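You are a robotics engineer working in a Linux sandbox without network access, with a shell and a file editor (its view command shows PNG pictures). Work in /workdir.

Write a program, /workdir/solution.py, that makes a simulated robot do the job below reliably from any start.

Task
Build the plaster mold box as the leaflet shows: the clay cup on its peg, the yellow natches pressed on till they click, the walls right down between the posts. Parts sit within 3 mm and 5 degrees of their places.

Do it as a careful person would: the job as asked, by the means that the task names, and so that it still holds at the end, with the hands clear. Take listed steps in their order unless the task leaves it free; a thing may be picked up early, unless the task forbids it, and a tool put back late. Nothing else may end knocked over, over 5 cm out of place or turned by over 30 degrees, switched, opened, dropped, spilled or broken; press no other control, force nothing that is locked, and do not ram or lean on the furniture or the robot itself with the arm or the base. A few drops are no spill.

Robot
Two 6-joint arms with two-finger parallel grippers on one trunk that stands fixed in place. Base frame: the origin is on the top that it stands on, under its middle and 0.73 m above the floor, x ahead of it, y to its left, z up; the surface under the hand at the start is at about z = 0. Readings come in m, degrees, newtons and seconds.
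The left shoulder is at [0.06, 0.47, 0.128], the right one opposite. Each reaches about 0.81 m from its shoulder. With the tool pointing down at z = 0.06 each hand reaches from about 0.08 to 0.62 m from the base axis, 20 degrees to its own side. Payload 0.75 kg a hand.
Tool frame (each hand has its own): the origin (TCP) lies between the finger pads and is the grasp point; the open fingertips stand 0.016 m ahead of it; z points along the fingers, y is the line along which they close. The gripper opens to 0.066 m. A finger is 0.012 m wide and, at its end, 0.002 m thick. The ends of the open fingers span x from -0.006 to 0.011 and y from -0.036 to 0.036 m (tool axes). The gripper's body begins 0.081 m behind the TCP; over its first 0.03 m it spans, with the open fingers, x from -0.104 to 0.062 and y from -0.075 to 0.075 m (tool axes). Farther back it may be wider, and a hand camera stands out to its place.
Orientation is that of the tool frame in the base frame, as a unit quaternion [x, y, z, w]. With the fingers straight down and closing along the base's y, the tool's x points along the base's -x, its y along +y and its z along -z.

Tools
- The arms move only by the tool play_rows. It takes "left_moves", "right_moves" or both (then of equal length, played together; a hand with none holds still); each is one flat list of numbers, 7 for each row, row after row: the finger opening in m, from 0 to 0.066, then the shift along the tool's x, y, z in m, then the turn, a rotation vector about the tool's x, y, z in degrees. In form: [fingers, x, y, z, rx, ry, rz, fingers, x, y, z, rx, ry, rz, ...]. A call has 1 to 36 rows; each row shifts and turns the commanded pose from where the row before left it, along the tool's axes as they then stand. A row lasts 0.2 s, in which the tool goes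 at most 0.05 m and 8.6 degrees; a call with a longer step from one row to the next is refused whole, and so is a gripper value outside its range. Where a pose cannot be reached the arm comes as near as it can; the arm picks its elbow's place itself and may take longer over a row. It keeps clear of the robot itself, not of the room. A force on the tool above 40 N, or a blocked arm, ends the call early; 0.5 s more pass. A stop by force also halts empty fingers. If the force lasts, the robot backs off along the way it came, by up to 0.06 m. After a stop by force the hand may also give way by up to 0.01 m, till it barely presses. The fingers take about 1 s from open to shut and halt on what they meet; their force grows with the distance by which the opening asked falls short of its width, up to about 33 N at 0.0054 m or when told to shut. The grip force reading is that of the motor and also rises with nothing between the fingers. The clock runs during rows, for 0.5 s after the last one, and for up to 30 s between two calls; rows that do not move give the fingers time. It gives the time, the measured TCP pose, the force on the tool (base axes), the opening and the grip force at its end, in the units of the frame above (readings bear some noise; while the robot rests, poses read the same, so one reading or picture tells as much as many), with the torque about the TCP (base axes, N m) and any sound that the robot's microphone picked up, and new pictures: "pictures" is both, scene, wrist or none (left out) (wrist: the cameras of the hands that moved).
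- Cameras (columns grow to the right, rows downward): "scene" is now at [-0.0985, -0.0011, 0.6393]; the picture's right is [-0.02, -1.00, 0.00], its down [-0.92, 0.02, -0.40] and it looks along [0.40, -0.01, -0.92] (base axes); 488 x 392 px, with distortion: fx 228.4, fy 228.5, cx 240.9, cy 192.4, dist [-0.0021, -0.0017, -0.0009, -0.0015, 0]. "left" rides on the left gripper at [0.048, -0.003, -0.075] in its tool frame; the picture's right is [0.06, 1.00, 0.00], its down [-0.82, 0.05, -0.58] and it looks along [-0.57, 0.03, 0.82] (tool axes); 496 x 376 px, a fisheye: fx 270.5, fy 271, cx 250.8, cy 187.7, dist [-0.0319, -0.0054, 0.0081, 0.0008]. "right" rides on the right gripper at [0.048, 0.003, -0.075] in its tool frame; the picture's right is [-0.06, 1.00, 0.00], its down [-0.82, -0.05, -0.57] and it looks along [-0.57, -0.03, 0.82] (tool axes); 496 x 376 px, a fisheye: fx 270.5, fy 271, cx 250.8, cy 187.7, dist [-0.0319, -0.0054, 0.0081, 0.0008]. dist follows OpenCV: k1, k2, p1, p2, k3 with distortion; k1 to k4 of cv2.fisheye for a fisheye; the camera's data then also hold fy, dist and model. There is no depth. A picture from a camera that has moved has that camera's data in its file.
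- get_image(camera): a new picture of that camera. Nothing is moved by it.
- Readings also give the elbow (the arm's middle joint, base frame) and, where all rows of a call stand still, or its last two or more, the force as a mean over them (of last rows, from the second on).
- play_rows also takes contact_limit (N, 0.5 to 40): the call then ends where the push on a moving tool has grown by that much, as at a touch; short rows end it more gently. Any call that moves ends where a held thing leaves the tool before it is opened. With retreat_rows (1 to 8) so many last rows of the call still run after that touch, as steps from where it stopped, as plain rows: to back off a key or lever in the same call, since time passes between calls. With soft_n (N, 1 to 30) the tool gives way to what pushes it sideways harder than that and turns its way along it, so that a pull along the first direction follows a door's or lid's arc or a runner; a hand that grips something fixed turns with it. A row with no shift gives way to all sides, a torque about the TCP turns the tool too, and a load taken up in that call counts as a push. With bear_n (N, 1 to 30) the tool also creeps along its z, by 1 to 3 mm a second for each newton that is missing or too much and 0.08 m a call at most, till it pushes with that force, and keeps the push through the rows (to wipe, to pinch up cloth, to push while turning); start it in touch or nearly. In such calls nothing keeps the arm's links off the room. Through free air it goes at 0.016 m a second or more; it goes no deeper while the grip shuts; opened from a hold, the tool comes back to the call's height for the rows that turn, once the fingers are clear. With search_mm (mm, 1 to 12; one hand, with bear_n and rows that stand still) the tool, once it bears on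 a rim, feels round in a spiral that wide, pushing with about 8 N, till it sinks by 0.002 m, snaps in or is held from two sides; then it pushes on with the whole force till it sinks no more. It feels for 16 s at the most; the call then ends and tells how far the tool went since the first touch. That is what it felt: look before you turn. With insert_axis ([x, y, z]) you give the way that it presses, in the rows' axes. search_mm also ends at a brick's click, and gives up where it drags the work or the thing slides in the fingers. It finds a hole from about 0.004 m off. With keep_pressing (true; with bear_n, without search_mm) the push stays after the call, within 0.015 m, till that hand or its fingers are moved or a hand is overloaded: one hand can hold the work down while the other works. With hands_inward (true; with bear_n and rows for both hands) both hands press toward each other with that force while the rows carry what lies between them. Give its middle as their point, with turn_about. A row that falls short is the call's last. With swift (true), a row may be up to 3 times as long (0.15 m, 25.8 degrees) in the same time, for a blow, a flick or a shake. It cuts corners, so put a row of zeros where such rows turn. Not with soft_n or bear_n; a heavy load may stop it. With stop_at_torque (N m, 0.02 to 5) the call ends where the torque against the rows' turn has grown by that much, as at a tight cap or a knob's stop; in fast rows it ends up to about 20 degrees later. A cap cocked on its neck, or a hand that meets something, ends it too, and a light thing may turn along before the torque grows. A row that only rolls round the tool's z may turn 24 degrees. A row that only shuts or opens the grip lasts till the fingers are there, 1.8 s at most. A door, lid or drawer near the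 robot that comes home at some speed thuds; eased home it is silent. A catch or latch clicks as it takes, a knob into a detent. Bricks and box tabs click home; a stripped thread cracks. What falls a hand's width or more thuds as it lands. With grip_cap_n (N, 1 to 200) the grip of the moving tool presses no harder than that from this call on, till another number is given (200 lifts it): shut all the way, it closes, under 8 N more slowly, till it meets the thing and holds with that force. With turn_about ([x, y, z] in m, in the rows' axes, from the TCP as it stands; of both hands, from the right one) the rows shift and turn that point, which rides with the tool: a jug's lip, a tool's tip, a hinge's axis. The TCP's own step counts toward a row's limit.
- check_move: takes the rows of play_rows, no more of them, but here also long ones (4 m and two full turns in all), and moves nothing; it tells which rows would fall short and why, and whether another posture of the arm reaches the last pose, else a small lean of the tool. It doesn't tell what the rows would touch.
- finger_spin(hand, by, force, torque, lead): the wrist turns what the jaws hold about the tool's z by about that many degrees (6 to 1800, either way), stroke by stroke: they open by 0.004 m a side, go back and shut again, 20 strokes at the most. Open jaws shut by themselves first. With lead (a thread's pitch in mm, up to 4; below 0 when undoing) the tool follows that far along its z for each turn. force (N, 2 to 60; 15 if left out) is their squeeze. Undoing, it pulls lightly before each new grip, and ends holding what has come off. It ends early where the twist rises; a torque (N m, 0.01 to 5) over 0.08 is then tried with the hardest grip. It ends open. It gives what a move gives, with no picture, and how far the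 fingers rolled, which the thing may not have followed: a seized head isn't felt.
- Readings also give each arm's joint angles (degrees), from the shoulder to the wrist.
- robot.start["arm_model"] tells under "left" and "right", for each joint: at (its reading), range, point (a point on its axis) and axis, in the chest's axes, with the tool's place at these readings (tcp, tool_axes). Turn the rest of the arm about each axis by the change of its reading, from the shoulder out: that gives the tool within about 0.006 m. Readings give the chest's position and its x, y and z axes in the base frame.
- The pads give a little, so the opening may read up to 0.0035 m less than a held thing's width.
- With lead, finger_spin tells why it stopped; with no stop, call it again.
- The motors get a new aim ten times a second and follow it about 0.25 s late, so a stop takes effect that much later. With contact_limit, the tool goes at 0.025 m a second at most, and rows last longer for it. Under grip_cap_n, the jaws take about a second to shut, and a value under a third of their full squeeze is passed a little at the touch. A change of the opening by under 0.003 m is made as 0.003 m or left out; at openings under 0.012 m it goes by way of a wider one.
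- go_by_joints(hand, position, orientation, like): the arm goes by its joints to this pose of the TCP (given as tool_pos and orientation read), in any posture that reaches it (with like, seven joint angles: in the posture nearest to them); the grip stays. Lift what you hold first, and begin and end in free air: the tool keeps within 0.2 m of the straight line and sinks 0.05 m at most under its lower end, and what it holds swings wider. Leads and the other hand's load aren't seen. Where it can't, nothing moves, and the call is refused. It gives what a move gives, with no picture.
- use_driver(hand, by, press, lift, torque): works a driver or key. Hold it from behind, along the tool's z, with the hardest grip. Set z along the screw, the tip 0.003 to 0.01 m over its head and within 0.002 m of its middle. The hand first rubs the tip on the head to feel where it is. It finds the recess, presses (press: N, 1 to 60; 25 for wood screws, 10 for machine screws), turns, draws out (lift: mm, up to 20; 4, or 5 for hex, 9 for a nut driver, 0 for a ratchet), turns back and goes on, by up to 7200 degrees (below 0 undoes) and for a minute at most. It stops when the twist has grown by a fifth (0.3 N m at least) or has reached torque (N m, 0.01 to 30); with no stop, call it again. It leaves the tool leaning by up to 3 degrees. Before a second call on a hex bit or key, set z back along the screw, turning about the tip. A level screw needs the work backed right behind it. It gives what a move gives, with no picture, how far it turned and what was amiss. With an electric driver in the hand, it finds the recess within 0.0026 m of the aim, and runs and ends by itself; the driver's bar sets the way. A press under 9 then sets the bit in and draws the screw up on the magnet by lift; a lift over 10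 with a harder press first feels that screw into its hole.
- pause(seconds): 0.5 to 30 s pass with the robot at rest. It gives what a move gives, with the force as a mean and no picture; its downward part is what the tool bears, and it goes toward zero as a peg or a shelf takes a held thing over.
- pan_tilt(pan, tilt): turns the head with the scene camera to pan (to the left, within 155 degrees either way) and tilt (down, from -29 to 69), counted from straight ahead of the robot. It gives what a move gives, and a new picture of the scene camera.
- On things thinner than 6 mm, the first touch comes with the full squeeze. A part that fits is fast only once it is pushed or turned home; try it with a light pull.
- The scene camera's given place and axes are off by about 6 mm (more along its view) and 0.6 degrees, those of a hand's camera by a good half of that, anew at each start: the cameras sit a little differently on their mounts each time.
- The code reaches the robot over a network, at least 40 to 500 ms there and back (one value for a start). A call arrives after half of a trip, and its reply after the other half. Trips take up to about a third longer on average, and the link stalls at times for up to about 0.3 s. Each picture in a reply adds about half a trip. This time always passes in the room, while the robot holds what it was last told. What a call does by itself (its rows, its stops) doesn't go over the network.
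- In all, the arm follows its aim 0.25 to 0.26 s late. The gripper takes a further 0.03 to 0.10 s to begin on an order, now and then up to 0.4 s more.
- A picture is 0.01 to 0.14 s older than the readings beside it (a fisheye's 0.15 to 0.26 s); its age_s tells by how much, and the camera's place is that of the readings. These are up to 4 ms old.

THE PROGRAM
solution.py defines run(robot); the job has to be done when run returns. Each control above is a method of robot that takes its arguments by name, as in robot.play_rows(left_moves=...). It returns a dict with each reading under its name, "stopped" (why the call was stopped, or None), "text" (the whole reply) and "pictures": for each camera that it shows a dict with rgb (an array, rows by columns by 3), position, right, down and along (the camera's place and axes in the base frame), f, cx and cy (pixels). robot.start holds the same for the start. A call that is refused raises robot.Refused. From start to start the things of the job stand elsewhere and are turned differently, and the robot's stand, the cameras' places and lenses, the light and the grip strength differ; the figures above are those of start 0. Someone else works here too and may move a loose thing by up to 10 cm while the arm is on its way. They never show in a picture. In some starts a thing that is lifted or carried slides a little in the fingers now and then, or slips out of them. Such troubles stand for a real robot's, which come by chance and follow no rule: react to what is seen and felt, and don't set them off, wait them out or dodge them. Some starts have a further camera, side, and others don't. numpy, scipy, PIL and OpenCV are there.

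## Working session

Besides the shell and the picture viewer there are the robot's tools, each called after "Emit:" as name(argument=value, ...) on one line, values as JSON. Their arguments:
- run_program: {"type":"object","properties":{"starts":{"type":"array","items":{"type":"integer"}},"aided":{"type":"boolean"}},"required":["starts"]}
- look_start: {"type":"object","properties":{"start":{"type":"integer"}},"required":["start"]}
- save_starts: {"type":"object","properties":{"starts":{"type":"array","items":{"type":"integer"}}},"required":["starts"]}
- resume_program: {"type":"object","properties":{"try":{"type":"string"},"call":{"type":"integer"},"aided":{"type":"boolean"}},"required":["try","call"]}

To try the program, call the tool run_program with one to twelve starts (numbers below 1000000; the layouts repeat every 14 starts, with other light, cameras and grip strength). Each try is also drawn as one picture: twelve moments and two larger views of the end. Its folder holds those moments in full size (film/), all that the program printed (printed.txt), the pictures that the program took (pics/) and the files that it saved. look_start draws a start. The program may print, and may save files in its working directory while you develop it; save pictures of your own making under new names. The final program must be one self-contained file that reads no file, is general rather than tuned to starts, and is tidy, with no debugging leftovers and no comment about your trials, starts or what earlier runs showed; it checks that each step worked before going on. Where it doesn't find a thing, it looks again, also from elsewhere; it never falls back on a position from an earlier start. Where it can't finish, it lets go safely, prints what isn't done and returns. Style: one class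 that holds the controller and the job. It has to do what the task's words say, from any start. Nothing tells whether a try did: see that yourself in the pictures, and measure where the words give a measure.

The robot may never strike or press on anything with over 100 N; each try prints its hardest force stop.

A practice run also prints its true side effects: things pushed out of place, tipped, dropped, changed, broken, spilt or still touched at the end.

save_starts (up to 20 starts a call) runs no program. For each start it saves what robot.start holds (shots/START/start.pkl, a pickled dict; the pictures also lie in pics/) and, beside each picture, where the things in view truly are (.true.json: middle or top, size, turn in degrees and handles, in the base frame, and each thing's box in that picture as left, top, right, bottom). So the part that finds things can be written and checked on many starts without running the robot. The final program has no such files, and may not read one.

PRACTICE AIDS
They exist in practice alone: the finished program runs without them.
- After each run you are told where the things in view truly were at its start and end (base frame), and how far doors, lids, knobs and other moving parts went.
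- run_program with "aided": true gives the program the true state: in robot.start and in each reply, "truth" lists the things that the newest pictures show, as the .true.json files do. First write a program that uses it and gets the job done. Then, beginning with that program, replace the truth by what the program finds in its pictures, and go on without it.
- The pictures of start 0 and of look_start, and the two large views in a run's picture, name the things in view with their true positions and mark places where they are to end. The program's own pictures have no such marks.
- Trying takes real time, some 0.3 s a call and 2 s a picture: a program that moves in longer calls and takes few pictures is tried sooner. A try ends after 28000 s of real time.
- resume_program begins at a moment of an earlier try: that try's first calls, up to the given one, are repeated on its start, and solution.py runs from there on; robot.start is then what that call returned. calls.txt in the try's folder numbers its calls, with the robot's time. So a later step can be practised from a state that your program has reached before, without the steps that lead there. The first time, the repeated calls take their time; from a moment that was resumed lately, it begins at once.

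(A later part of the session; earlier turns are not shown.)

```bash
cd /workdir && cat src/e_plan.py src/z_run.py src/dev.py e7.py
```

```text
    # ---------------------------------------------------------------- finding and planning

    def set_goals(self):
        """Lists the places of the parts in the leaflet's order, with the studs found on the board."""
        cell = 0.0005
        x, y = np.meshgrid(*[np.arange(-0.055, 0.055, cell)] * 2)
        points, plans = apply(self.board, np.stack([x, y, 0 * x + STUD_HEIGHT / 2], -1)), []
        for view in self.left.views + self.right.views:
            pixels = self.project(view, points)
            plans.append(np.ma.masked_where(sample(view.free, pixels) < 0.99, sample(view.tint, pixels)))
        plan = np.ma.median(np.ma.stack(plans), 0)
        _, _, stats, centres = cv2.connectedComponentsWithStats((plan > np.ma.median(plan) / 2).filled(0).astype(np.uint8))
        studs = [at for at, area in zip(centres[1:] * cell - 0.055, stats[1:, 4]) if area > 80 and np.hypot(*at) > 0.035]
        if len(studs) != 3:
            raise Trouble("the three studs are not to be seen")
        studs.sort(key=lambda at: at[1] - 0.1 * at[0])
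        quarter, a = np.pi / 2, SOCKET_AT
        self.goals = [
            SimpleNamespace(kind=kind, name=name, on_board=place, place=self.board @ place, touched=False,
                            clicked=False, done=False)
            for kind, name, place in [
                (CUP, "cup", shift()),
                *[(NATCH, f"natch {number + 1}", shift(*at)) for number, at in enumerate(studs)],
                (POST, "far right post", shift(a, -a, -SOCKET_DEPTH)), (POST, "near right post", shift(-a, -a, -SOCKET_DEPTH)),
                (POST, "far left post", shift(a, a, -SOCKET_DEPTH)), (POST, "near left post", shift(-a, a, -SOCKET_DEPTH)),
                (WALL, "left wall", shift(0, a)), (WALL, "far wall", standing(a, 0, 0, quarter)),
                (WALL, "near wall", standing(-a, 0, 0, quarter)), (WALL, "right wall", shift(0, -a))]]

    def load(self, arm):
        """The body of the part in the hand."""
        return self.bodies([SimpleNamespace(kind=arm.held.kind, place=self.tool(arm) @ arm.hold)] if arm.held else [])

    def over_board(self, place):
        return np.abs(apply(inv(self.board), place[:3, 3])[:2]).max() < BOARD_HALF

    def put_board(self, place):
        yaw = yaw_of(self.board) + wrap(yaw_of(place) - yaw_of(self.board), np.pi / 2)
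        self.board = standing(*place[:2, 3], BOARD_TOP, yaw)
        for goal in self.goals:
            goal.place = self.board @ goal.on_board

    def locate_board(self, view):
        """The board's pose in a view, by the tops of the posts once they stand; None unless it is about as expected."""
        spread = (0.002, 0.002, 3e-4, 0.002, 0.002, 0.01)
        if all(goal.done for goal in self.goals if goal.kind is POST):
            seen = self.fit_part([view], POST_TOPS, self.board, spread, (8, 5, 3, 2, 2), screens=self.load(view.arm))
            return seen.place if seen.quality > 0.55 and seen.sight > 0.15 else None
        seen = self.fit_board(view, self.board, (6, 4, 2.5, 2), spread, self.board, self.others() + self.load(view.arm))
        return seen.place if seen.fitting > max(0.45 * seen.sight - 5, 10) else None

    def track_board(self, arm):
        """Follows the board, which stands loose; tells whether the hand's camera has seen it."""
        place = self.locate_board(self.view(arm))
        if place is not None:
            self.put_board(place)
        return place is not None

    def find_board(self, arm):
        """Seeks the board from above."""
        for stop in [(0.175, 0.12, 0.22, -90, -12), (0.18, 0.03, 0.22, -90, -12), (0.2, 0.06, 0.22, -40, -8)]:
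            for view in self.look(arm, [stop]):
                for board in (self.board, self.spot_board(view)):
                    if board is not None:
                        seen = self.fit_board(view, board, (12, 8, 5, 3, 2, 2), (0.01, 0.01, 3e-4, 0.002, 0.002, 0.1),
                                              board, self.others() + self.load(arm))
                        if seen.fitting > max(0.45 * seen.sight, 40):
                            return self.put_board(seen.place)
        raise Trouble("the board is not to be found")

    def survey(self, arm):
        """Finds the loose parts on the arm's side, from further stops while some are missing."""
        kinds = (CUP, NATCH, POST) if arm is self.left else (WALL,)
        wanted = {kind.name: sum(goal.kind is kind and not goal.done for goal in self.goals) for kind in kinds}
        rounds = ([[(0.3, 0.33, 0.22, -90, -15), (0.28, 0.2, 0.22, -90, -15), (0.1, 0.2, 0.22, -90, -15),
                    (0.1, 0.31, 0.22, -90, -20), (0.17, 0.27, 0.22, -90, -15)],
                   [(0.27, 0.38, 0.22, -90, -30), (0.33, 0.4, 0.29, -20, -10), (0.2, 0.3, 0.22, 0, -15),
                    (0.15, 0.28, 0.22, 180, -10), (0.18, 0.12, 0.22, -90, -15)]]
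                  if arm is self.left else
                  [[(0.2, 0.35, 0.22, -60, 0), (0.17, 0.26, 0.22, 0, -15), (0.18, 0.22, 0.22, -90, -15),
                    (0.12, 0.3, 0.22, -90, -10)],
                   [(0.27, 0.32, 0.22, -90, -10), (0.16, 0.26, 0.22, 180, -10), (0.22, 0.3, 0.25, -30, -10)]])
        self.fingers(arm, OPEN)
        views = []
        for stops in rounds:
            views += self.look(arm, stops)
            found = [part for kind in kinds if wanted[kind.name] for part in self.detect(views, kind)]
            if all(sum(part.kind is kind for part in found) >= wanted[kind.name] for kind in kinds):
                break
        self.loose = found + [part for part in self.loose if part.kind.name not in wanted]
        arm.surveyed = True

    def allow_for_leaflet(self):
        """Keeps clear of the leaflet, which leans back behind the board and ends short of the parts beside it."""
        rim = self.board[0, 3] + BOARD_HALF + 0.02
        end = min([part.place[1, 3] - 0.045 for part in self.loose if part.place[0, 3] > rim - 0.02] + [0.33])
        self.leaflet = [block(pose(turn([0, np.radians(20), 0]), (rim, end, 0)) @ shift(0.05, -0.4, 0.14), (0.05, 0.4, 0.14))]

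    def seated(self):
        return [goal for goal in self.goals if goal.done]

    def others(self, part=None):
        """The bodies of all parts but one."""
        return self.bodies([other for other in self.loose + self.seated() if other is not part])

    def slab(self):
        """The board's body."""
        return block(self.board @ shift(z=-BOARD_TOP / 2), (BOARD_HALF, BOARD_HALF, BOARD_TOP / 2))

    @staticmethod
    def raised(place):
        """A part's pose lifted to where it is carried; one that lies needs room to be turned upright."""
        return shift(z=CARRY + 0.045 * lying(place) - place[2, 3]) @ place

    def merit(self, arm, kind, hold, places, obstacles):
        """How good it is to have a part at these poses: free room about the hand in mm, less awkward reach."""
        tools, stretch = [place @ inv(hold) for place in places], 0.0
        fingers = FINGER + (0, kind.opening / 2, 0)
        hand = np.vstack([apply(tool, HAND) for tool in tools])
        points = np.vstack([hand] + [apply(tool, np.r_[fingers, fingers * (1, -1, 1)]) for tool in tools])
        if hand[:, 2].min() < 0.01 or points[:, 2].min() < -0.001:
            return -np.inf
        room, body, leaflet, board = (self.distance(points, blocks).min()
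                                      for blocks in (obstacles, FIXTURES, self.leaflet, [self.slab()]))
        room = min(room, self.distance(hand, [self.slab()]).min() if self.over_board(places[0]) else board)
        if min(room, body) < 0.001 or board < -0.001 or leaflet < -0.04:
            return -np.inf
        for tool in tools + [self.raised(places[0]) @ inv(hold)]:
            q = self.solve(arm, tool)
            if q is None or q[2] < 0.45:
                return -np.inf
            stretch = max(stretch, 0.3 * abs(q[5]) + abs(q[3]) + 10 * max(0.8 - q[2], 0))
        return 1000 * min(room, body, 0.012) + 300 * min(body, 0.025) + 500 * min(leaflet, 0.01) - stretch

    def turns(self, arm, kind, hold, places, obstacles):
        """The (merit, pose) of each workable way round in which a part looks the same at one of the places, best first."""
        if kind is POST:
            places = places + [place @ pose(turn([np.pi, 0, 0]), POST_LENGTH * UP) for place in places if lying(place)]
        options = []
        for place in places:
            in_socket = kind is POST and self.over_board(place) and not lying(place)
            for yaw in np.linspace(0, 2 * np.pi, kind.symmetry or 24, endpoint=False):
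                turned = place @ standing(0, 0, 0, yaw)
                poses = [turned] + ([self.corner_first(arm, turned, SOCKET_DEPTH, 0.0, 10)[0]] if in_socket else [])
                options.append((self.merit(arm, kind, hold, poses, obstacles), turned))
        return sorted((option for option in options if np.isfinite(option[0])), key=lambda option: -option[0])

    def passable(self, arm, place, hold):
        """Whether the robot's body lets the hand swing over to a part's place and go down there, with room to spare."""
        to_body = min(-place[:2, 3], (arm.points[0] - place[:3, 3])[:2], key=np.linalg.norm)
        place = shift(*(0.004 * unit(to_body)), -0.002) @ place
        try:
            path = self.swing(arm, self.raised(place) @ inv(hold))
            path = path[::-3][::-1] + self.line(arm, place @ inv(hold), start=path[-1])
            reply = self.robot.check_move(**self.rows(arm, [q + self.sag(arm, q) for q in path[-36:]]))
        except (Trouble, self.robot.Refused):
            return False
        return "short by" not in reply["text"]

    def best_turn(self, arm, kind, hold, places):
        """The best of the places, and the best way round, for a part in that hold."""
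        for _, turned in self.turns(arm, kind, hold, places, self.others())[:30]:
            if self.passable(arm, turned, hold):
                return turned
        raise Trouble(f"there is no way to bring the {kind.name} to its place in this hold")

    def choose(self, arm, parts, places, pitches):
        """Which part to take to one of the places, its pose as the hand is to face it, and the hold; or None.

        A long part is taken so near to one end that the camera sees past that end."""
        if not parts:
            return None
        kind, options = parts[0].kind, []
        aside = max(kind.half[0] + PAD[0] + 0.008 - self.lens(arm)[0, 3], 0)
        for height, pitch in product(kind.grips, pitches):
            hold = shift(*PAD) @ inv(pointing((-aside, 0, height), 0, np.radians(pitch)))
            cost = 0.2 * abs(pitch - pitches[0]) * (pitches is not STEEP_PITCHES) + 150 * (height - kind.grips[0])
            takes = [(merit, part, place) for part in parts
                     for merit, place in self.turns(arm, kind, hold, [part.place], self.others(part))]
            ends = self.turns(arm, kind, hold, places, self.others())[:6] if takes else []
            options += [(merit + ends[0][0] - cost, part, place, hold, ends) for merit, part, place in takes if ends]
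        for _, part, place, hold, ends in sorted(options, key=lambda option: -option[0])[:100]:
            if self.passable(arm, place, hold) and any(self.passable(arm, end, hold) for _, end in ends):
                return part, place, hold
        return None

    def free_spots(self, arm):
        """Poses on the table on the arm's side, well apart and as far as can be from everything that is there."""
        grid, spots = cloud((140, 170, 20), (320, 380, 20), 15) * (1, arm.side, 1), []
        room = self.distance(grid, self.others() + FIXTURES + self.leaflet + [self.slab()])
        while len(spots) < 4 and room.max() > (0.06 if spots else 0):
            spots.append(grid[room.argmax(), :2])
            room[np.linalg.norm(grid[:, :2] - spots[-1], axis=1) < 0.05] = 0
        return [standing(*spot, 0, yaw) for spot in spots for yaw in np.radians([0, 35, 70])]


def run(robot):
    MoldBoxJob(robot).run()

import pickle, time, traceback
np.set_printoptions(precision=2, suppress=True, linewidth=200)
class Spy:
    def __init__(s, robot):
        s.base = BASE; s.r = robot; s.start = robot.start; s.Refused = robot.Refused; s.log = [('start', {}, robot.start)]
    def __getattr__(s, name):
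        f = getattr(s.r, name)
        def call(**kw):
            o = f(**kw); s.log.append((name, kw, o)); return o
        return call
LOGF = []
def say(*a):
    if not LOGF: LOGF.append(open('dev.txt', 'w'))
    print(*a, file=LOGF[0], flush=True)
def extra(o):
    return [l for l in o['text'].split('\n') if not l.startswith(('left_', 'right_', 'chest', 'time_s', 'head pan', 'stops so far')) and 'joints allow' not in l]
def run(robot):
    spy = Spy(robot)
    if STATE:
        import base64, zlib
        job = Dev.__new__(Dev); vars(job).update(pickle.loads(zlib.decompress(base64.b64decode(STATE)))); job.robot = spy; [setattr(g,'clicked',getattr(g,'clicked',False)) for g in job.goals]; [setattr(a,'gain',getattr(a,'gain',None)) for a in (job.left,job.right)]; K={k.name:k for k in (CUP,NATCH,POST,WALL)}; [setattr(p,'kind',K[p.kind.name]) for p in job.loose+job.goals+[a.held for a in (job.left,job.right) if a.held]]
    else: job = Dev(spy)
    try: job.main()
    except BaseException: say(traceback.format_exc()); print(traceback.format_exc()[-200:])
    snapshot(job)
    for n,k,o in spy.log:
        for p in o.get('pictures',{}).values(): p['rgb']=p['rgb'] if n=='start' else None
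    pickle.dump(spy.log, open('log.pkl', 'wb'))
D=np.radians
def tr(arm,name,near=None):
    out=[ [round(c*1e3) for c in t['centre']]+[t['yaw'],t['tilt']] for t in arm.reply.get('truth',[]) if t['name']==name]
    return out if near is None or not out else min(out,key=lambda t:np.hypot(t[0]-near[0]*1e3,t[1]-near[1]*1e3))
def mm(T): return log(T)*np.repeat([1e3,57.3],3)
def snapshot(job):
    import copy
    d={k:v for k,v in vars(job).items() if k not in ('robot','last')}
    keep=[(a,a.views,a.reply) for a in (job.left,job.right)]
    for a,_,r in keep: a.views=[]; a.reply={**r,'pictures':{}}
    pickle.dump(d,open(f'state_{job.robot.base+len(job.robot.log)-1}.pkl','wb'))
    for a,v,r in keep: a.views=v; a.reply=r
NAMES={'cup':'clay cup model','natch':'yellow natch','post':'corner post','wall':'cottle wall'}
class Dev(MoldBoxJob):
    qs=[]
    def n(s): return s.robot.base+len(s.robot.log)-1
    def truth(s,arm,kind,P):
        c=apply(P,(0,0,kind.height/2)); t=tr(arm,NAMES[kind.name],c)
        return t
    def measure_hold(s,arm,resting=False):
        kind=arm.held.kind; h0=arm.hold; s.qs=[0]
        try: P=super().measure_hold(arm,resting)
        except Trouble: say(s.n(),'   HOLD LOST w',arm.width,extra(arm.reply),s.truth(arm,kind,s.tool(arm)@h0)); raise
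        d=mm(inv(h0)@arm.hold); rel=mm(inv(s.place)@P) if getattr(s,'place',None) is not None and np.linalg.norm((P-s.place)[:2,3])<0.02 else ''
        say(s.n(),'   hold'+(' SLID' if np.linalg.norm(d[:3])>2.5 or np.abs(d[3:]).max()>2.5 else ''),d.round(1),'q %.2f%s'%(max(s.qs),'*'*(len(s.qs)>2)),'w',arm.width,'at',rel.round(1) if len(rel) else '',extra(arm.reply) or '',s.truth(arm,kind,P) or '')
        return P
    def fit_part(s,*a,**k):
        r=super().fit_part(*a,**k); s.q=r.quality; s.last=r; s.qs.append(r.quality); s.info='q %.2f s %.2f'%(r.quality,r.sight); return r
    def pick(s,arm,part,place,hold):
        G=inv(hold); s.place=None
        say(s.n(),'PICK',arm.name,part.kind.name,mm(place)[[0,1,2,5]].round(),'pitch %.0f h %.0f'%(np.degrees(np.arcsin(G[0,2])),apply(G,PAD)[2]*1e3),'t',arm.reply['time_s'])
        super().pick(arm,part,place,hold)
    def recheck(s,arm,part,place):
        P=super().recheck(arm,part,place); say(s.n(),'   recheck',mm(inv(place)@P)[[0,1,5]].round(1),'q %.2f s %.2f'%(s.q,s.last.sight)); return P
    def carry_to(s,arm,place,tolerance,hold=None):
        n=s.n(); super().carry_to(arm,place,tolerance,hold)
        say(s.n(),'   carried',s.n()-n,mm(inv(place)@s.tool(arm)@(arm.hold if hold is None else hold)).round(1))
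    def seat_round(s,arm,place): s.place=place; super().seat_round(arm,place)
    def press_home(s,goal):
        try: super().press_home(goal)
        finally: say(s.n(),'PRESS',goal.clicked,[(o.get('left_contact_force'),extra(o),o.get('left_tool_pos')) for n,k,o in s.robot.log[-3:]],s.truth(s.left,NATCH,goal.place))
    def seat_post(s,arm,place): s.place=place; super().seat_post(arm,place)
    def seat_wall(s,arm,place): s.place=place; super().seat_wall(arm,place)
    def seen_at(s,views,goal):
        p=super().seen_at(views,goal)
        say(s.n(),'SITS',goal.name,s.sits_right(p,goal),mm(inv(goal.place)@(p or s.last).place).round(1),'q %.2f s %.2f'%(s.q,s.last.sight),s.truth(views[-1].arm,goal.kind,goal.place) or ''); return p
    def choose(s,arm,parts,places,pitches):
        n=s.n(); t=time.process_time(); c=super().choose(arm,parts,places,pitches)
        if s.n()-n!=2: say(s.n(),'CHOOSE',len(parts),len(places),s.n()-n,'checks',c is not None,'%.1fs'%(time.process_time()-t))
        return c
    def mount(s,goal):
        if not goal.done: snapshot(s); super().mount(goal)
    def prepare(s):
        if not s.goals: super().prepare(); say('board',s.board[:2,3]*1e3)
    def locate_board(s,view):
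        P=super().locate_board(view)
        say(s.n(),'     board',None if P is None else mm(inv(s.board)@P).round(1),s.info); return P
    def fit_board(s,*a,**k):
        r=super().fit_board(*a,**k); s.info='%d/%d'%(r.fitting,r.sight); return r
    def survey(s,arm):
        super().survey(arm); say(s.n(),'SURVEY',arm.name,[(p.kind.name+'~'*int(lying(p.place)),*(apply(p.place,UP*p.kind.height/2)*1e3).round().astype(int).tolist()[:2+int(lying(p.place))]) for p in s.loose])
    def recover(s,arm):
        if arm is s.left and sys.exc_info()[1]: say(s.n(),'TROUBLE',repr(sys.exc_info()[1]),extra(s.robot.log[-1][2]))
        super().recover(arm)
    def main(s):
        s.run(); say('END',s.left.reply['time_s'],[g.name for g in s.goals if not g.done])
import sys
```

```bash
cd /workdir && cat src/f_job.py
```

```text
    # ---------------------------------------------------------------- handling

    def carry_to(self, arm, place, tolerance, hold=None):
        """Brings the held part down to a pose from just above it."""
        hold = arm.hold if hold is None else hold
        self.move(arm, shift(z=0.008) @ place @ inv(hold))
        self.move(arm, place @ inv(hold))
        self.settle(arm, place @ inv(hold), tolerance, hold[:3, 3])

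    def bear(self, arm, stages, point=(0, 0, 0)):
        """Takes the held part through (pose, force, rows) stages; the force acts at a point of the part."""
        self.push(arm, [(place @ inv(arm.hold), np.asarray(force, float), rows) for place, force, rows in stages],
                  apply(arm.hold, point), pictures="wrist")

    def rise(self, arm):
        """Goes straight up till the hand and its load clear all parts, leaning back where the arm is too short for it."""
        tool = self.tool(arm)
        height = CARRY - apply(tool, np.r_[HAND, [0.02 * UP]])[:, 2].min()
        if arm.held:
            height = (self.raised(tool @ arm.hold) - tool @ arm.hold)[2, 3]
        if height > 0.005:
            back = unit(np.cross(UP, arm.points[0] - tool[:3, 3]))
            ends = [pose(turn(lean * back) @ tool[:3, :3], tool[:3, 3] + height * UP) for lean in np.radians([0, 5, 10, 20, -10])]
            end = next((end for end in ends if self.solve(arm, end, arm.q) is not None), ends[0])
            self.follow(arm, self.line(arm, end), learn=False, pictures="wrist")
        if not arm.anchored:
            self.anchor(arm)

    def recheck(self, arm, part, place):
        """The part's pose in a new picture, in which the other loose parts also have to be where they were."""
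        if part.kind is WALL and self.over_board(place):
            on_board = inv(self.board) @ place
            if not self.track_board(arm):
                raise Trouble("the posts are no longer where they were")
            return self.board @ on_board
        view = self.view(arm)
        for other in self.loose:
            if other is not part and not self.retrying:
                seen = self.confirm([view], other.kind, other.place, self.others(other))
                if seen.sight > 0.7 and seen.match < 0.45:
                    raise Trouble(f"a {other.kind.name} is no longer where it was")
        seen = self.confirm([view], part.kind, place, self.others(part))
        if seen.sight < 0.3:
            return place
        if seen.match < 0.6:
            raise Trouble(f"the {part.kind.name} is no longer where it was")
        return seen.place

    def measure_hold(self, arm, resting=False):
        """Finds the held part in the hand's own picture; returns its pose. It may have slid or swivelled."""
        kind = arm.held.kind
        if abs(arm.width + 0.0012 - 2 * kind.half[1]) > 0.0035 + 0.08 * kind.half[1]:
            arm.held = None
            raise Trouble(f"the {kind.name} is not between the fingers")
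        view, tool = self.view(arm), self.tool(arm)
        view.free[:] = 1
        guess = tool @ arm.hold
        pivot = pose(guess[:3, :3], apply(tool, PAD))
        model, screens = kind, []
        if kind is WALL:
            model, spread = WALL_EDGE, (0.002, 0.001, 0.002, 0.01, 0.01, 0.01) if resting else (4e-4, 3e-4, 0.002, 0.004, 0.06, 0.004)
            screens = [block(goal.place @ bar.place, bar.half) for goal in self.goals if goal.kind is POST for bar in POST.solids]
        elif kind is POST:
            spread = (0.004, 0.001, 0.004, 0.01, 0.1, 0.01)
        else:
            screens = self.others()
            spread = ((0.003, 0.002, FIXED, FIXED, FIXED, FIXED) if resting
                      else (1e-4, 1e-4, 0.004, FIXED, 0.1 if kind is CUP else FIXED, FIXED))
        reaches = (14, 9, 5, 3, 2, 2)
        best = self.fit_part([view], model, guess, spread, reaches[kind is not WALL:], pivot, screens)
        before_rack = kind is WALL and not self.over_board(guess)
        if best.match < (0.6 if before_rack else 0.85 if kind.symmetry else 0.7) and not resting:
            starts = [pivot @ exp(np.array([0, 0, 0, 0, swivel, 0])) @ shift(z=-drop) @ inv(pivot) @ guess
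                      for drop in np.arange(-0.012, 0.8 * kind.height, 0.006)
                      for swivel in np.radians((0,) if kind is NATCH else (0, -7, 7, -14, 14, -21, 21))]
            fits = [self.fit_part([view], model, start, spread, reaches, pivot, screens) for start in starts]
            best = max([best] + [fit for fit in fits if fit.match > best.match + 0.06
                                 and fit.sight > (0.15 if kind is WALL else 0.5)], key=lambda fit: fit.match)
        if best.match > 0.6:
            arm.hold = inv(tool) @ best.place
        return tool @ arm.hold

    def pick(self, arm, part, place, hold):
        """Takes a part, looking at it again on the way down, and lifts it."""
        kind = part.kind
        self.fingers(arm, kind.opening)
        self.travel(arm, self.raised(place) @ inv(hold), pictures="wrist")
        place = self.recheck(arm, part, place)
        over = kind.height - apply(inv(hold), PAD)[2] + 0.015
        self.move(arm, shift(z=over) @ place @ inv(hold), pictures="wrist")
        place = self.recheck(arm, part, place)
        self.carry_to(arm, place, 0.001, hold)
        self.fingers(arm, 0.0, pictures="wrist")
        self.loose = [other for other in self.loose if other is not part]
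        arm.held, arm.hold = part, inv(self.tool(arm)) @ place
        part.place = self.measure_hold(arm, resting=True)
        self.rise(arm)
        self.measure_hold(arm)

    def release(self, arm):
        """Eases off, opens the fingers and goes up; returns the views that were had on the way."""
        kind = arm.held.kind
        self.bear(arm, [(self.tool(arm) @ arm.hold, -UP, 3)])
        self.fingers(arm, kind.opening, pictures="wrist")
        arm.held, views = None, [self.view(arm)]
        self.rise(arm)
        return views + [self.view(arm)]

    # ---------------------------------------------------------------- seating the parts

    def hover(self, arm, place, above):
        """Holds the part at a pose counted from its place, corrected by pictures. Returns the place as last seen."""
        on_board = inv(self.board) @ place
        self.carry_to(arm, place @ above, 0.001)
        for _ in range(3):
            self.play(arm, [arm.aim] * 2, pictures="wrist")
            seen = self.measure_hold(arm)
            if self.over_board(place):
                self.track_board(arm)
            place = self.board @ on_board
            off = log(inv(place @ above) @ seen)
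            if np.linalg.norm(off * (1, 1, 0.3, 0.02, 0.02, 0.06)) < 0.0008:
                break
            self.move(arm, place @ above @ inv(arm.hold))
            self.settle(arm, place @ above @ inv(arm.hold), 0.0005, arm.hold[:3, 3])
            if np.linalg.norm(off[:3]) < 0.002:
                break
        return place

    def seat_round(self, arm, place):
        """Presses the cup over its peg, or a natch on to its stud; if it catches, feels round for the way in."""
        kind = arm.held.kind
        pin, force = (PEG_HEIGHT, 6) if kind is CUP else (STUD_HEIGHT, 24)
        for attempt in range(2):
            place = self.hover(arm, place, shift(z=pin + 0.003))
            arm.heard = ""
            if attempt == 0:
                self.bear(arm, [(place, -2 * UP, 6), (place, -force * UP, 8)])
            else:
                down = inv(self.tool(arm))[:3, :3] @ -UP
                self.read(arm, self.robot.play_rows(**{arm.name + "_moves": [0.0] * 21}, bear_n=max(force, 10),
                                                    search_mm=4, insert_axis=down.tolist(), pictures="wrist"))
                arm.aim, arm.anchored, arm.pushing = arm.q, False, None
            if "snap" in arm.heard or self.measure_hold(arm)[2, 3] < place[2, 3] + min(0.6 * pin, 0.003):
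                return
            self.rise(arm)
            self.measure_hold(arm)
        raise Trouble(f"the {kind.name} does not go on")

    def press_home(self, goal):
        """Presses a natch that is over its stud from above, with the fingers shut, till it clicks."""
        arm, hold = self.use(self.arm_for(goal)), shift(*TIP) @ inv(pointing(NATCH.height * UP, 0))
        on_natch = inv(goal.place) @ self.best_turn(arm, NATCH, hold, [goal.place]) @ inv(hold)
        self.fingers(arm, 0.0)
        self.travel(arm, self.raised(goal.place) @ on_natch)
        for height in (0.02, 0.005):
            self.move(arm, shift(z=height) @ goal.place @ on_natch, pictures="wrist")
            self.track_board(arm)
        self.settle(arm, shift(z=0.004) @ goal.place @ on_natch, 0.0007, TIP)
        arm.heard = ""
        self.push(arm, [(goal.place @ on_natch, -force * UP, rows) for force, rows in ((2, 5), (28, 10), (1, 4))], TIP)
        goal.clicked = "snap" in arm.heard
        self.rise(arm)
        if not goal.clicked:
            raise Trouble("the natch has not clicked")

    @staticmethod
    def corner_first(arm, place, height, inset, degrees):
        """A post's pose over its socket, leaning toward the arm with that foot corner lowest; and that corner."""
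        toward = np.array([-1.0, np.sign(apply(inv(place), arm.points[0])[1]), 0.0])
        lean = pose(turn(np.cross(UP, unit(toward)) * np.radians(degrees)))
        return (place @ shift(*((POST_HALF - inset) * toward + height * UP)) @ lean @ shift(*(-POST_HALF * toward)),
                POST_HALF * toward)

    def seat_post(self, arm, place):
        """Dips a post's corner into the socket, draws it into the socket's corner, rights it and presses it down."""
        def at(depth, inset, degrees):
            return self.corner_first(arm, place, SOCKET_DEPTH - depth, inset, degrees)[0]
        corner = self.corner_first(arm, place, 0, 0, 0)[1]
        side = place[:3, :3] @ corner / POST_HALF
        for _ in range(4):
            self.move(arm, at(-0.03, 0.0025, 10) @ inv(arm.hold), pictures="wrist")
            self.measure_hold(arm)
            place = self.hover(arm, place, inv(place) @ at(-0.004, 0.0025, 10))
            self.bear(arm, [(at(0.0025, 0.0025, 10), -UP, 4), (at(0.003, -0.0015, 10), 0.3 * side - UP, 4),
                            (at(0.006, -0.0015, 6), 0.3 * side - 2.5 * UP, 4), (at(0.01, -0.001, 0), -2.5 * UP, 5)], corner)
            if self.measure_hold(arm)[2, 3] < place[2, 3] + SOCKET_DEPTH - 0.004:
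                self.bear(arm, [(place, -2 * UP, 5), (place, -7 * UP, 3)])
                if self.measure_hold(arm)[2, 3] < place[2, 3] + 0.002:
                    return
            self.rise(arm)
        raise Trouble("the post does not go into its socket")

    def seat_wall(self, arm, place):
        """Dips a wall into the posts' slots or the rack, trying nearby if it catches, and pushes it right down."""
        rim = POST_LENGTH - SOCKET_DEPTH if self.over_board(place) else RACK_TOP - RACK_FLOOR
        for x, y in 0.001 * np.array([(0, 0), (0, 0), (0, 1), (0, -1), (1, 0), (-1, 0), (1, 1), (-1, -1)]):
            place = self.hover(arm, place, shift(x, y, rim + 0.003))
            for stage in (shift(x, y, rim - 0.006), shift(z=max(rim - 0.016, 0.002))):
                self.bear(arm, [(place @ stage, 0 * UP, 6)])
                ends = apply(inv(place @ stage) @ self.measure_hold(arm), [(WALL_HALF, 0, 0), (-WALL_HALF, 0, 0)])
                if ends[:, 2].max() > 0.004:
                    break
            else:
                self.bear(arm, [(place, 0 * UP, 11), (place, -6 * UP, 3)])
                if apply(self.tool(arm), arm.hold[:3, 3])[2] < place[2, 3] + 0.0025:
                    return
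            self.rise(arm)
            self.measure_hold(arm)
        raise Trouble("the wall does not go into its slots")

    def insert(self, arm, goal):
        """Carries the held part to its goal, seats it, lets go and looks whether it sits right."""
        kind = goal.kind
        for _ in range(3):
            place = self.best_turn(arm, kind, arm.hold, [goal.place])
            turned = inv(goal.place) @ place
            self.travel(arm, self.raised(place) @ inv(arm.hold), pictures="wrist")
            self.measure_hold(arm)
            if self.track_board(arm):
                break
            self.find_board(arm)
            if np.linalg.norm((goal.place - place)[:2, 3]) < 0.004:
                self.travel(arm, self.raised(goal.place @ turned) @ inv(arm.hold))
                break
        else:
            raise Trouble("the board does not stay in its place")
        goal.touched = True
        {"post": self.seat_post, "wall": self.seat_wall}.get(kind.name, self.seat_round)(arm, goal.place @ turned)
        goal.clicked = kind is NATCH and "snap" in arm.heard
        if not self.sits_right(self.seen_at(self.release(arm), goal), goal):
            raise Trouble(f"the {goal.name} does not sit right")

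    def seen_at(self, views, goal):
        """The part that the views show in a goal's seat, or standing too high in it; None if there is none."""
        for view in views:
            seen = self.locate_board(view)
            view.camera = view.camera if seen is None else self.board @ inv(seen) @ view.camera
        screens = self.others(goal) + [self.slab()] * (goal.kind is POST)
        spread = np.repeat([0.003, 0.05 if goal.kind.symmetry else FIXED], 3)
        for high in np.arange(0, WALL_HEIGHT if goal.kind is WALL else SOCKET_DEPTH + 0.001, 0.006):
            seen = self.fit_part(views, goal.kind, goal.place @ shift(z=high), spread, screens=screens)
            if seen.quality > (0.75 if high else 0.55):
                return seen
        return None

    @staticmethod
    def sits_right(part, goal):
        if part is None:
            return False
        off = log(inv(goal.place) @ part.place) * (1, 1, 0.5 if goal.kind is CUP else 1, 1, 1, 1)
        return goal.clicked or (np.linalg.norm(off[:3]) < 0.003 and np.linalg.norm(off[3:]) < np.radians(5))

    def inspect(self, goal):
        """Looks from two sides for a part at the goal."""
        arm = self.use(self.arm_for(goal))
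        self.fingers(arm, OPEN)
        x, y = goal.place[0, 3], arm.side * goal.place[1, 3]
        views = self.look(arm, [(x - 0.02, y + 0.04, 0.2, -75, 0), (x + 0.01, y + 0.07, 0.2, -105, 5)])
        if not self.track_board(arm):
            self.find_board(arm)
        return self.seen_at(views, goal)

    # ---------------------------------------------------------------- the job

    def arm_for(self, goal):
        return self.right if goal.kind is WALL and goal.name != "left wall" else self.left

    def use(self, arm):
        """Makes room for an arm by parking the other."""
        other = self.right if arm is self.left else self.left
        if other.side * self.tool(other)[1, 3] < 0.3:
            self.park(other)
        return arm

    def prepare(self):
        """Learns the arms' errors and the board's place, and finds the first parts."""
        arms = self.right, self.left
        for arm in arms:
            self.anchor(arm)
            self.park(arm)
        for higher in (0.0, 0.03, 0.06):
            try:
                for arm in arms:
                    self.study_board(self.use(arm), higher)
                self.calibrate(arms)
                self.set_goals()
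                break
            except Trouble as trouble:
                print(f"Looking again: {trouble}.")
        else:
            raise Trouble("the board cannot be made out")
        self.survey(self.left)
        self.allow_for_leaflet()

    def rearrange(self, arm, parts):
        """Stands a part that has fallen, or is hard to get at, on a free spot; else clears a post out of its way,
        or at least lays it where there is more room. A round part rights itself when it is let go on its rim."""
        spots = self.free_spots(arm)
        in_the_way = [post for post in self.loose if post.kind is POST and not lying(post.place)
                      and any(0 < self.gap(part, post) < 0.1 and not lying(part.place) for part in parts)]
        plans = [(parts, spots, STEEP_PITCHES), (in_the_way, spots, POST.pitches)]
        for part in parts:
            tilts = () if not lying(part.place) else (90,) if part.kind is POST else (30, 90, 150)
            plans += [([part], [self.laid(part.kind, spot @ standing(0, 0, 0, yaw), tilt) for spot in spots
                                for yaw in np.radians([0, 105, 210])], STEEP_PITCHES) for tilt in np.radians(tilts)]
        for things, places, pitches in plans:
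            choice = self.choose(arm, things, places, pitches)
            if choice:
                self.pick(arm, *choice)
                return self.set_down(arm, places)

    def bring(self, goal, part=None):
        """Takes that part, or else the handiest loose one, and seats it at the goal."""
        arm, kind = self.use(self.arm_for(goal)), goal.kind
        if not (part or arm.surveyed):
            self.survey(arm)
        parts = [part] if part else [other for other in self.loose if other.kind is kind]
        choice = self.choose(arm, parts, [goal.place], kind.pitches)
        if choice is None:
            if kind is not WALL:
                self.rearrange(arm, parts)
            raise Trouble(f"no {kind.name} was ready to be taken")
        self.pick(arm, *choice)
        self.insert(arm, goal)

    def relay(self, goal):
        """The left wall's place is beyond the right arm, which hands a wall over by standing it in the far slots."""
        station = next(other for other in self.goals if other.name == "far wall")
        self.fill(station)
        self.bring(goal, SimpleNamespace(kind=WALL, place=station.place))
        station.touched = False

    def fill(self, goal):
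        """Sees to it that a part sits right at the goal, where an earlier attempt may have left one."""
        part = self.inspect(goal) if goal.touched else None
        if part is None and goal.name == "left wall":
            self.relay(goal)
        elif not self.sits_right(part, goal):
            self.bring(goal, part)
        if goal.kind is NATCH and not goal.clicked:
            self.press_home(goal)

    def set_down(self, arm, places):
        """Puts the held part down at one of the places: on the table, in the rack or between two posts."""
        self.rise(arm)
        self.measure_hold(arm)
        place = self.best_turn(arm, arm.held.kind, arm.hold, places)
        self.travel(arm, self.raised(place) @ inv(arm.hold))
        if arm.held.kind is WALL and place[2, 3] > RACK_FLOOR - 0.001:
            self.seat_wall(arm, place)
        else:
            self.hover(arm, place, inv(place) @ shift(z=0.004) @ place)
            self.bear(arm, [(place, -2 * UP, 4)])
        self.release(arm)

    def recover(self, arm):
        """Gets the hand empty and clear after a step has failed. A part goes back to where it stood, or else to a
        free spot; one that has slid up between the fingers is let go just above it."""
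        arm.surveyed = False
        for attempt, gap in enumerate((0.0, 0.0, 0.003, 0.01)):
            try:
                if arm.held:
                    goes_back = attempt == 0 and (arm.held.kind is WALL or not self.over_board(arm.held.place))
                    spots = [shift(z=gap) @ spot for spot in self.free_spots(arm)]
                    self.set_down(arm, [arm.held.place] if goes_back else spots)
                elif arm.opening == 0:
                    self.fingers(arm, min(arm.width + 0.012, OPEN))
                return self.rise(arm)
            except Trouble:
                continue
        raise Trouble(f"the {arm.name} hand cannot get clear")

    def mount(self, goal):
        for attempt in range(8):
            self.retrying = attempt > 0
            try:
                self.fill(goal)
                goal.done = True
                return
            except Trouble as trouble:
                print(f"Another attempt at the {goal.name}: {trouble}.")
                for arm in (self.left, self.right):
                    self.recover(arm)
        raise Trouble(f"the {goal.name} could not be put in place")

    def check_box(self):
        """Looks the finished box over; a wall that has come up is seated again."""
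        arm = self.use(self.right)
        self.fingers(arm, OPEN)
        x, y = self.board[0, 3], -self.board[1, 3]
        views = self.look(arm, [(x, y + 0.03, 0.21, -90, 0), (x, y + 0.07, 0.21, -60, -10), (x, y + 0.1, 0.21, -115, 0)])
        for goal in self.goals:
            goal.done = self.sits_right(self.seen_at(views, goal), goal) or self.sits_right(self.inspect(goal), goal)
            if goal.kind is WALL and not goal.done:
                self.mount(goal)

    def withdraw(self, arm):
        try:
            self.recover(arm)
            self.park(arm)
        except (Trouble, self.robot.Refused) as trouble:
            print(f"The {arm.name} hand is not clear: {trouble}.")

    def run(self):
        try:
            self.prepare()
            for goal in self.goals:
                self.mount(goal)
            self.check_box()
        except (Trouble, self.robot.Refused) as trouble:
            print(f"Giving up: {trouble}.")
        for arm in sorted((self.left, self.right), key=lambda arm: arm.side * self.tool(arm)[1, 3]):
            self.withdraw(arm)
        missing = [goal.name for goal in self.goals if not goal.done] if self.goals else ["all parts"]
        print("Not done: " + ", ".join(missing) + "." if missing else "The mold box is built.")
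```

```bash
cd /workdir; awk 'length>120 {print FILENAME":"FNR": "length}' src/[a-f]_*.py; cat e9.py | head -40; cat rep.sh
```

```text
src/a_head.py:151: 127
src/a_head.py:166: 127
src/a_head.py:195: 121
src/a_head.py:206: 127
src/d_parts.py:63: 129
src/d_parts.py:74: 124
src/d_parts.py:140: 121
src/d_parts.py:147: 129
src/d_parts.py:174: 122
src/d_parts.py:185: 122
src/e_plan.py:13: 123
src/e_plan.py:14: 121
src/e_plan.py:25: 127
src/e_plan.py:26: 123
src/e_plan.py:97: 126
src/e_plan.py:136: 123
src/f_job.py:17: 122
src/f_job.py:24: 130
src/f_job.py:62: 134
src/f_job.py:63: 130
src/f_job.py:187: 124
src/f_job.py:393: 121
NAMES={'cup':'clay cup model','natch':'yellow natch','post':'corner post','wall':'cottle wall'}
class Dev(MoldBoxJob):
    qs=[]
    def n(s): return s.robot.base+len(s.robot.log)-1
    def truth(s,arm,kind,P):
        c=apply(P,(0,0,kind.height/2)); t=tr(arm,NAMES[kind.name],c)
        return t
    def measure_hold(s,arm,resting=False):
        kind=arm.held.kind; h0=arm.hold; s.qs=[0]
        try: P=super().measure_hold(arm,resting)
        except Trouble: say(s.n(),'   HOLD LOST w',arm.width,extra(arm.reply),s.truth(arm,kind,s.tool(arm)@h0)); raise
        d=mm(inv(h0)@arm.hold); rel=mm(inv(s.place)@P) if getattr(s,'place',None) is not None and np.linalg.norm((P-s.place)[:2,3])<0.02 else ''
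        say(s.n(),'   hold'+(' SLID' if np.linalg.norm(d[:3])>2.5 or np.abs(d[3:]).max()>2.5 else ''),d.round(1),'q %.2f%s'%(max(s.qs),'*'*(len(s.qs)>2)),'w',arm.width,'at',rel.round(1) if len(rel) else '',extra(arm.reply) or '',s.truth(arm,kind,P) or '')
        return P
    def fit_part(s,*a,**k):
        r=super().fit_part(*a,**k); s.q=r.quality; s.last=r; s.qs.append(r.quality); s.info='q %.2f s %.2f'%(r.quality,r.sight); return r
    def pick(s,arm,part,place,hold):
        G=inv(hold); s.place=None
        say(s.n(),'PICK',arm.name,part.kind.name,mm(place)[[0,1,2,5]].round(),'pitch %.0f h %.0f'%(np.degrees(np.arcsin(G[0,2])),apply(G,PAD)[2]*1e3),'t',arm.reply['time_s'])
        super().pick(arm,part,place,hold)
    def recheck(s,arm,part,place):
        P=super().recheck(arm,part,place); say(s.n(),'   recheck',mm(inv(place)@P)[[0,1,5]].round(1),'q %.2f s %.2f'%(s.q,s.last.sight)); return P
    def carry_to(s,arm,place,tolerance,hold=None):
        n=s.n(); super().carry_to(arm,place,tolerance,hold)
        say(s.n(),'   carried',s.n()-n,mm(inv(place)@s.tool(arm)@(arm.hold if hold is None else hold)).round(1))
    def seat_round(s,arm,place): s.place=place; super().seat_round(arm,place)
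    def press_home(s,goal):
        try: super().press_home(goal)
        finally: say(s.n(),'PRESS',goal.clicked,[(o.get('left_contact_force'),extra(o),o.get('left_tool_pos')) for n,k,o in s.robot.log[-3:]],s.truth(s.left,NATCH,goal.place))
    def seat_post(s,arm,place): s.place=place; super().seat_post(arm,place)
    def seat_wall(s,arm,place): s.place=place; super().seat_wall(arm,place)
    def seen_at(s,views,goal):
        p=super().seen_at(views,goal)
        say(s.n(),'SITS',goal.name,s.sits_right(p,goal),mm(inv(goal.place)@(p or s.last).place).round(1),'q %.2f s %.2f'%(s.q,s.last.sight),s.truth(views[-1].arm,goal.kind,goal.place) or ''); return p
    def choose(s,arm,parts,places,pitches):
        n=s.n(); t=time.process_time(); c=super().choose(arm,parts,places,pitches)
        if s.n()-n!=2: say(s.n(),'CHOOSE',len(parts),len(places),s.n()-n,'checks',c is not None,'%.1fs'%(time.process_time()-t))
        return c
    def mount(s,goal):
        if not goal.done: snapshot(s); super().mount(goal)
for d in runs/$1_start*; do echo == ${d#*_} $(tail -1 $d/dev.txt | cut -c1-80) $(grep -c "PICK" $d/dev.txt) picks; grep -E "TROUBLE|SLID|LOST|SITS.*False" $d/dev.txt | cut -c1-130 | head -${2:-8}; done
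```

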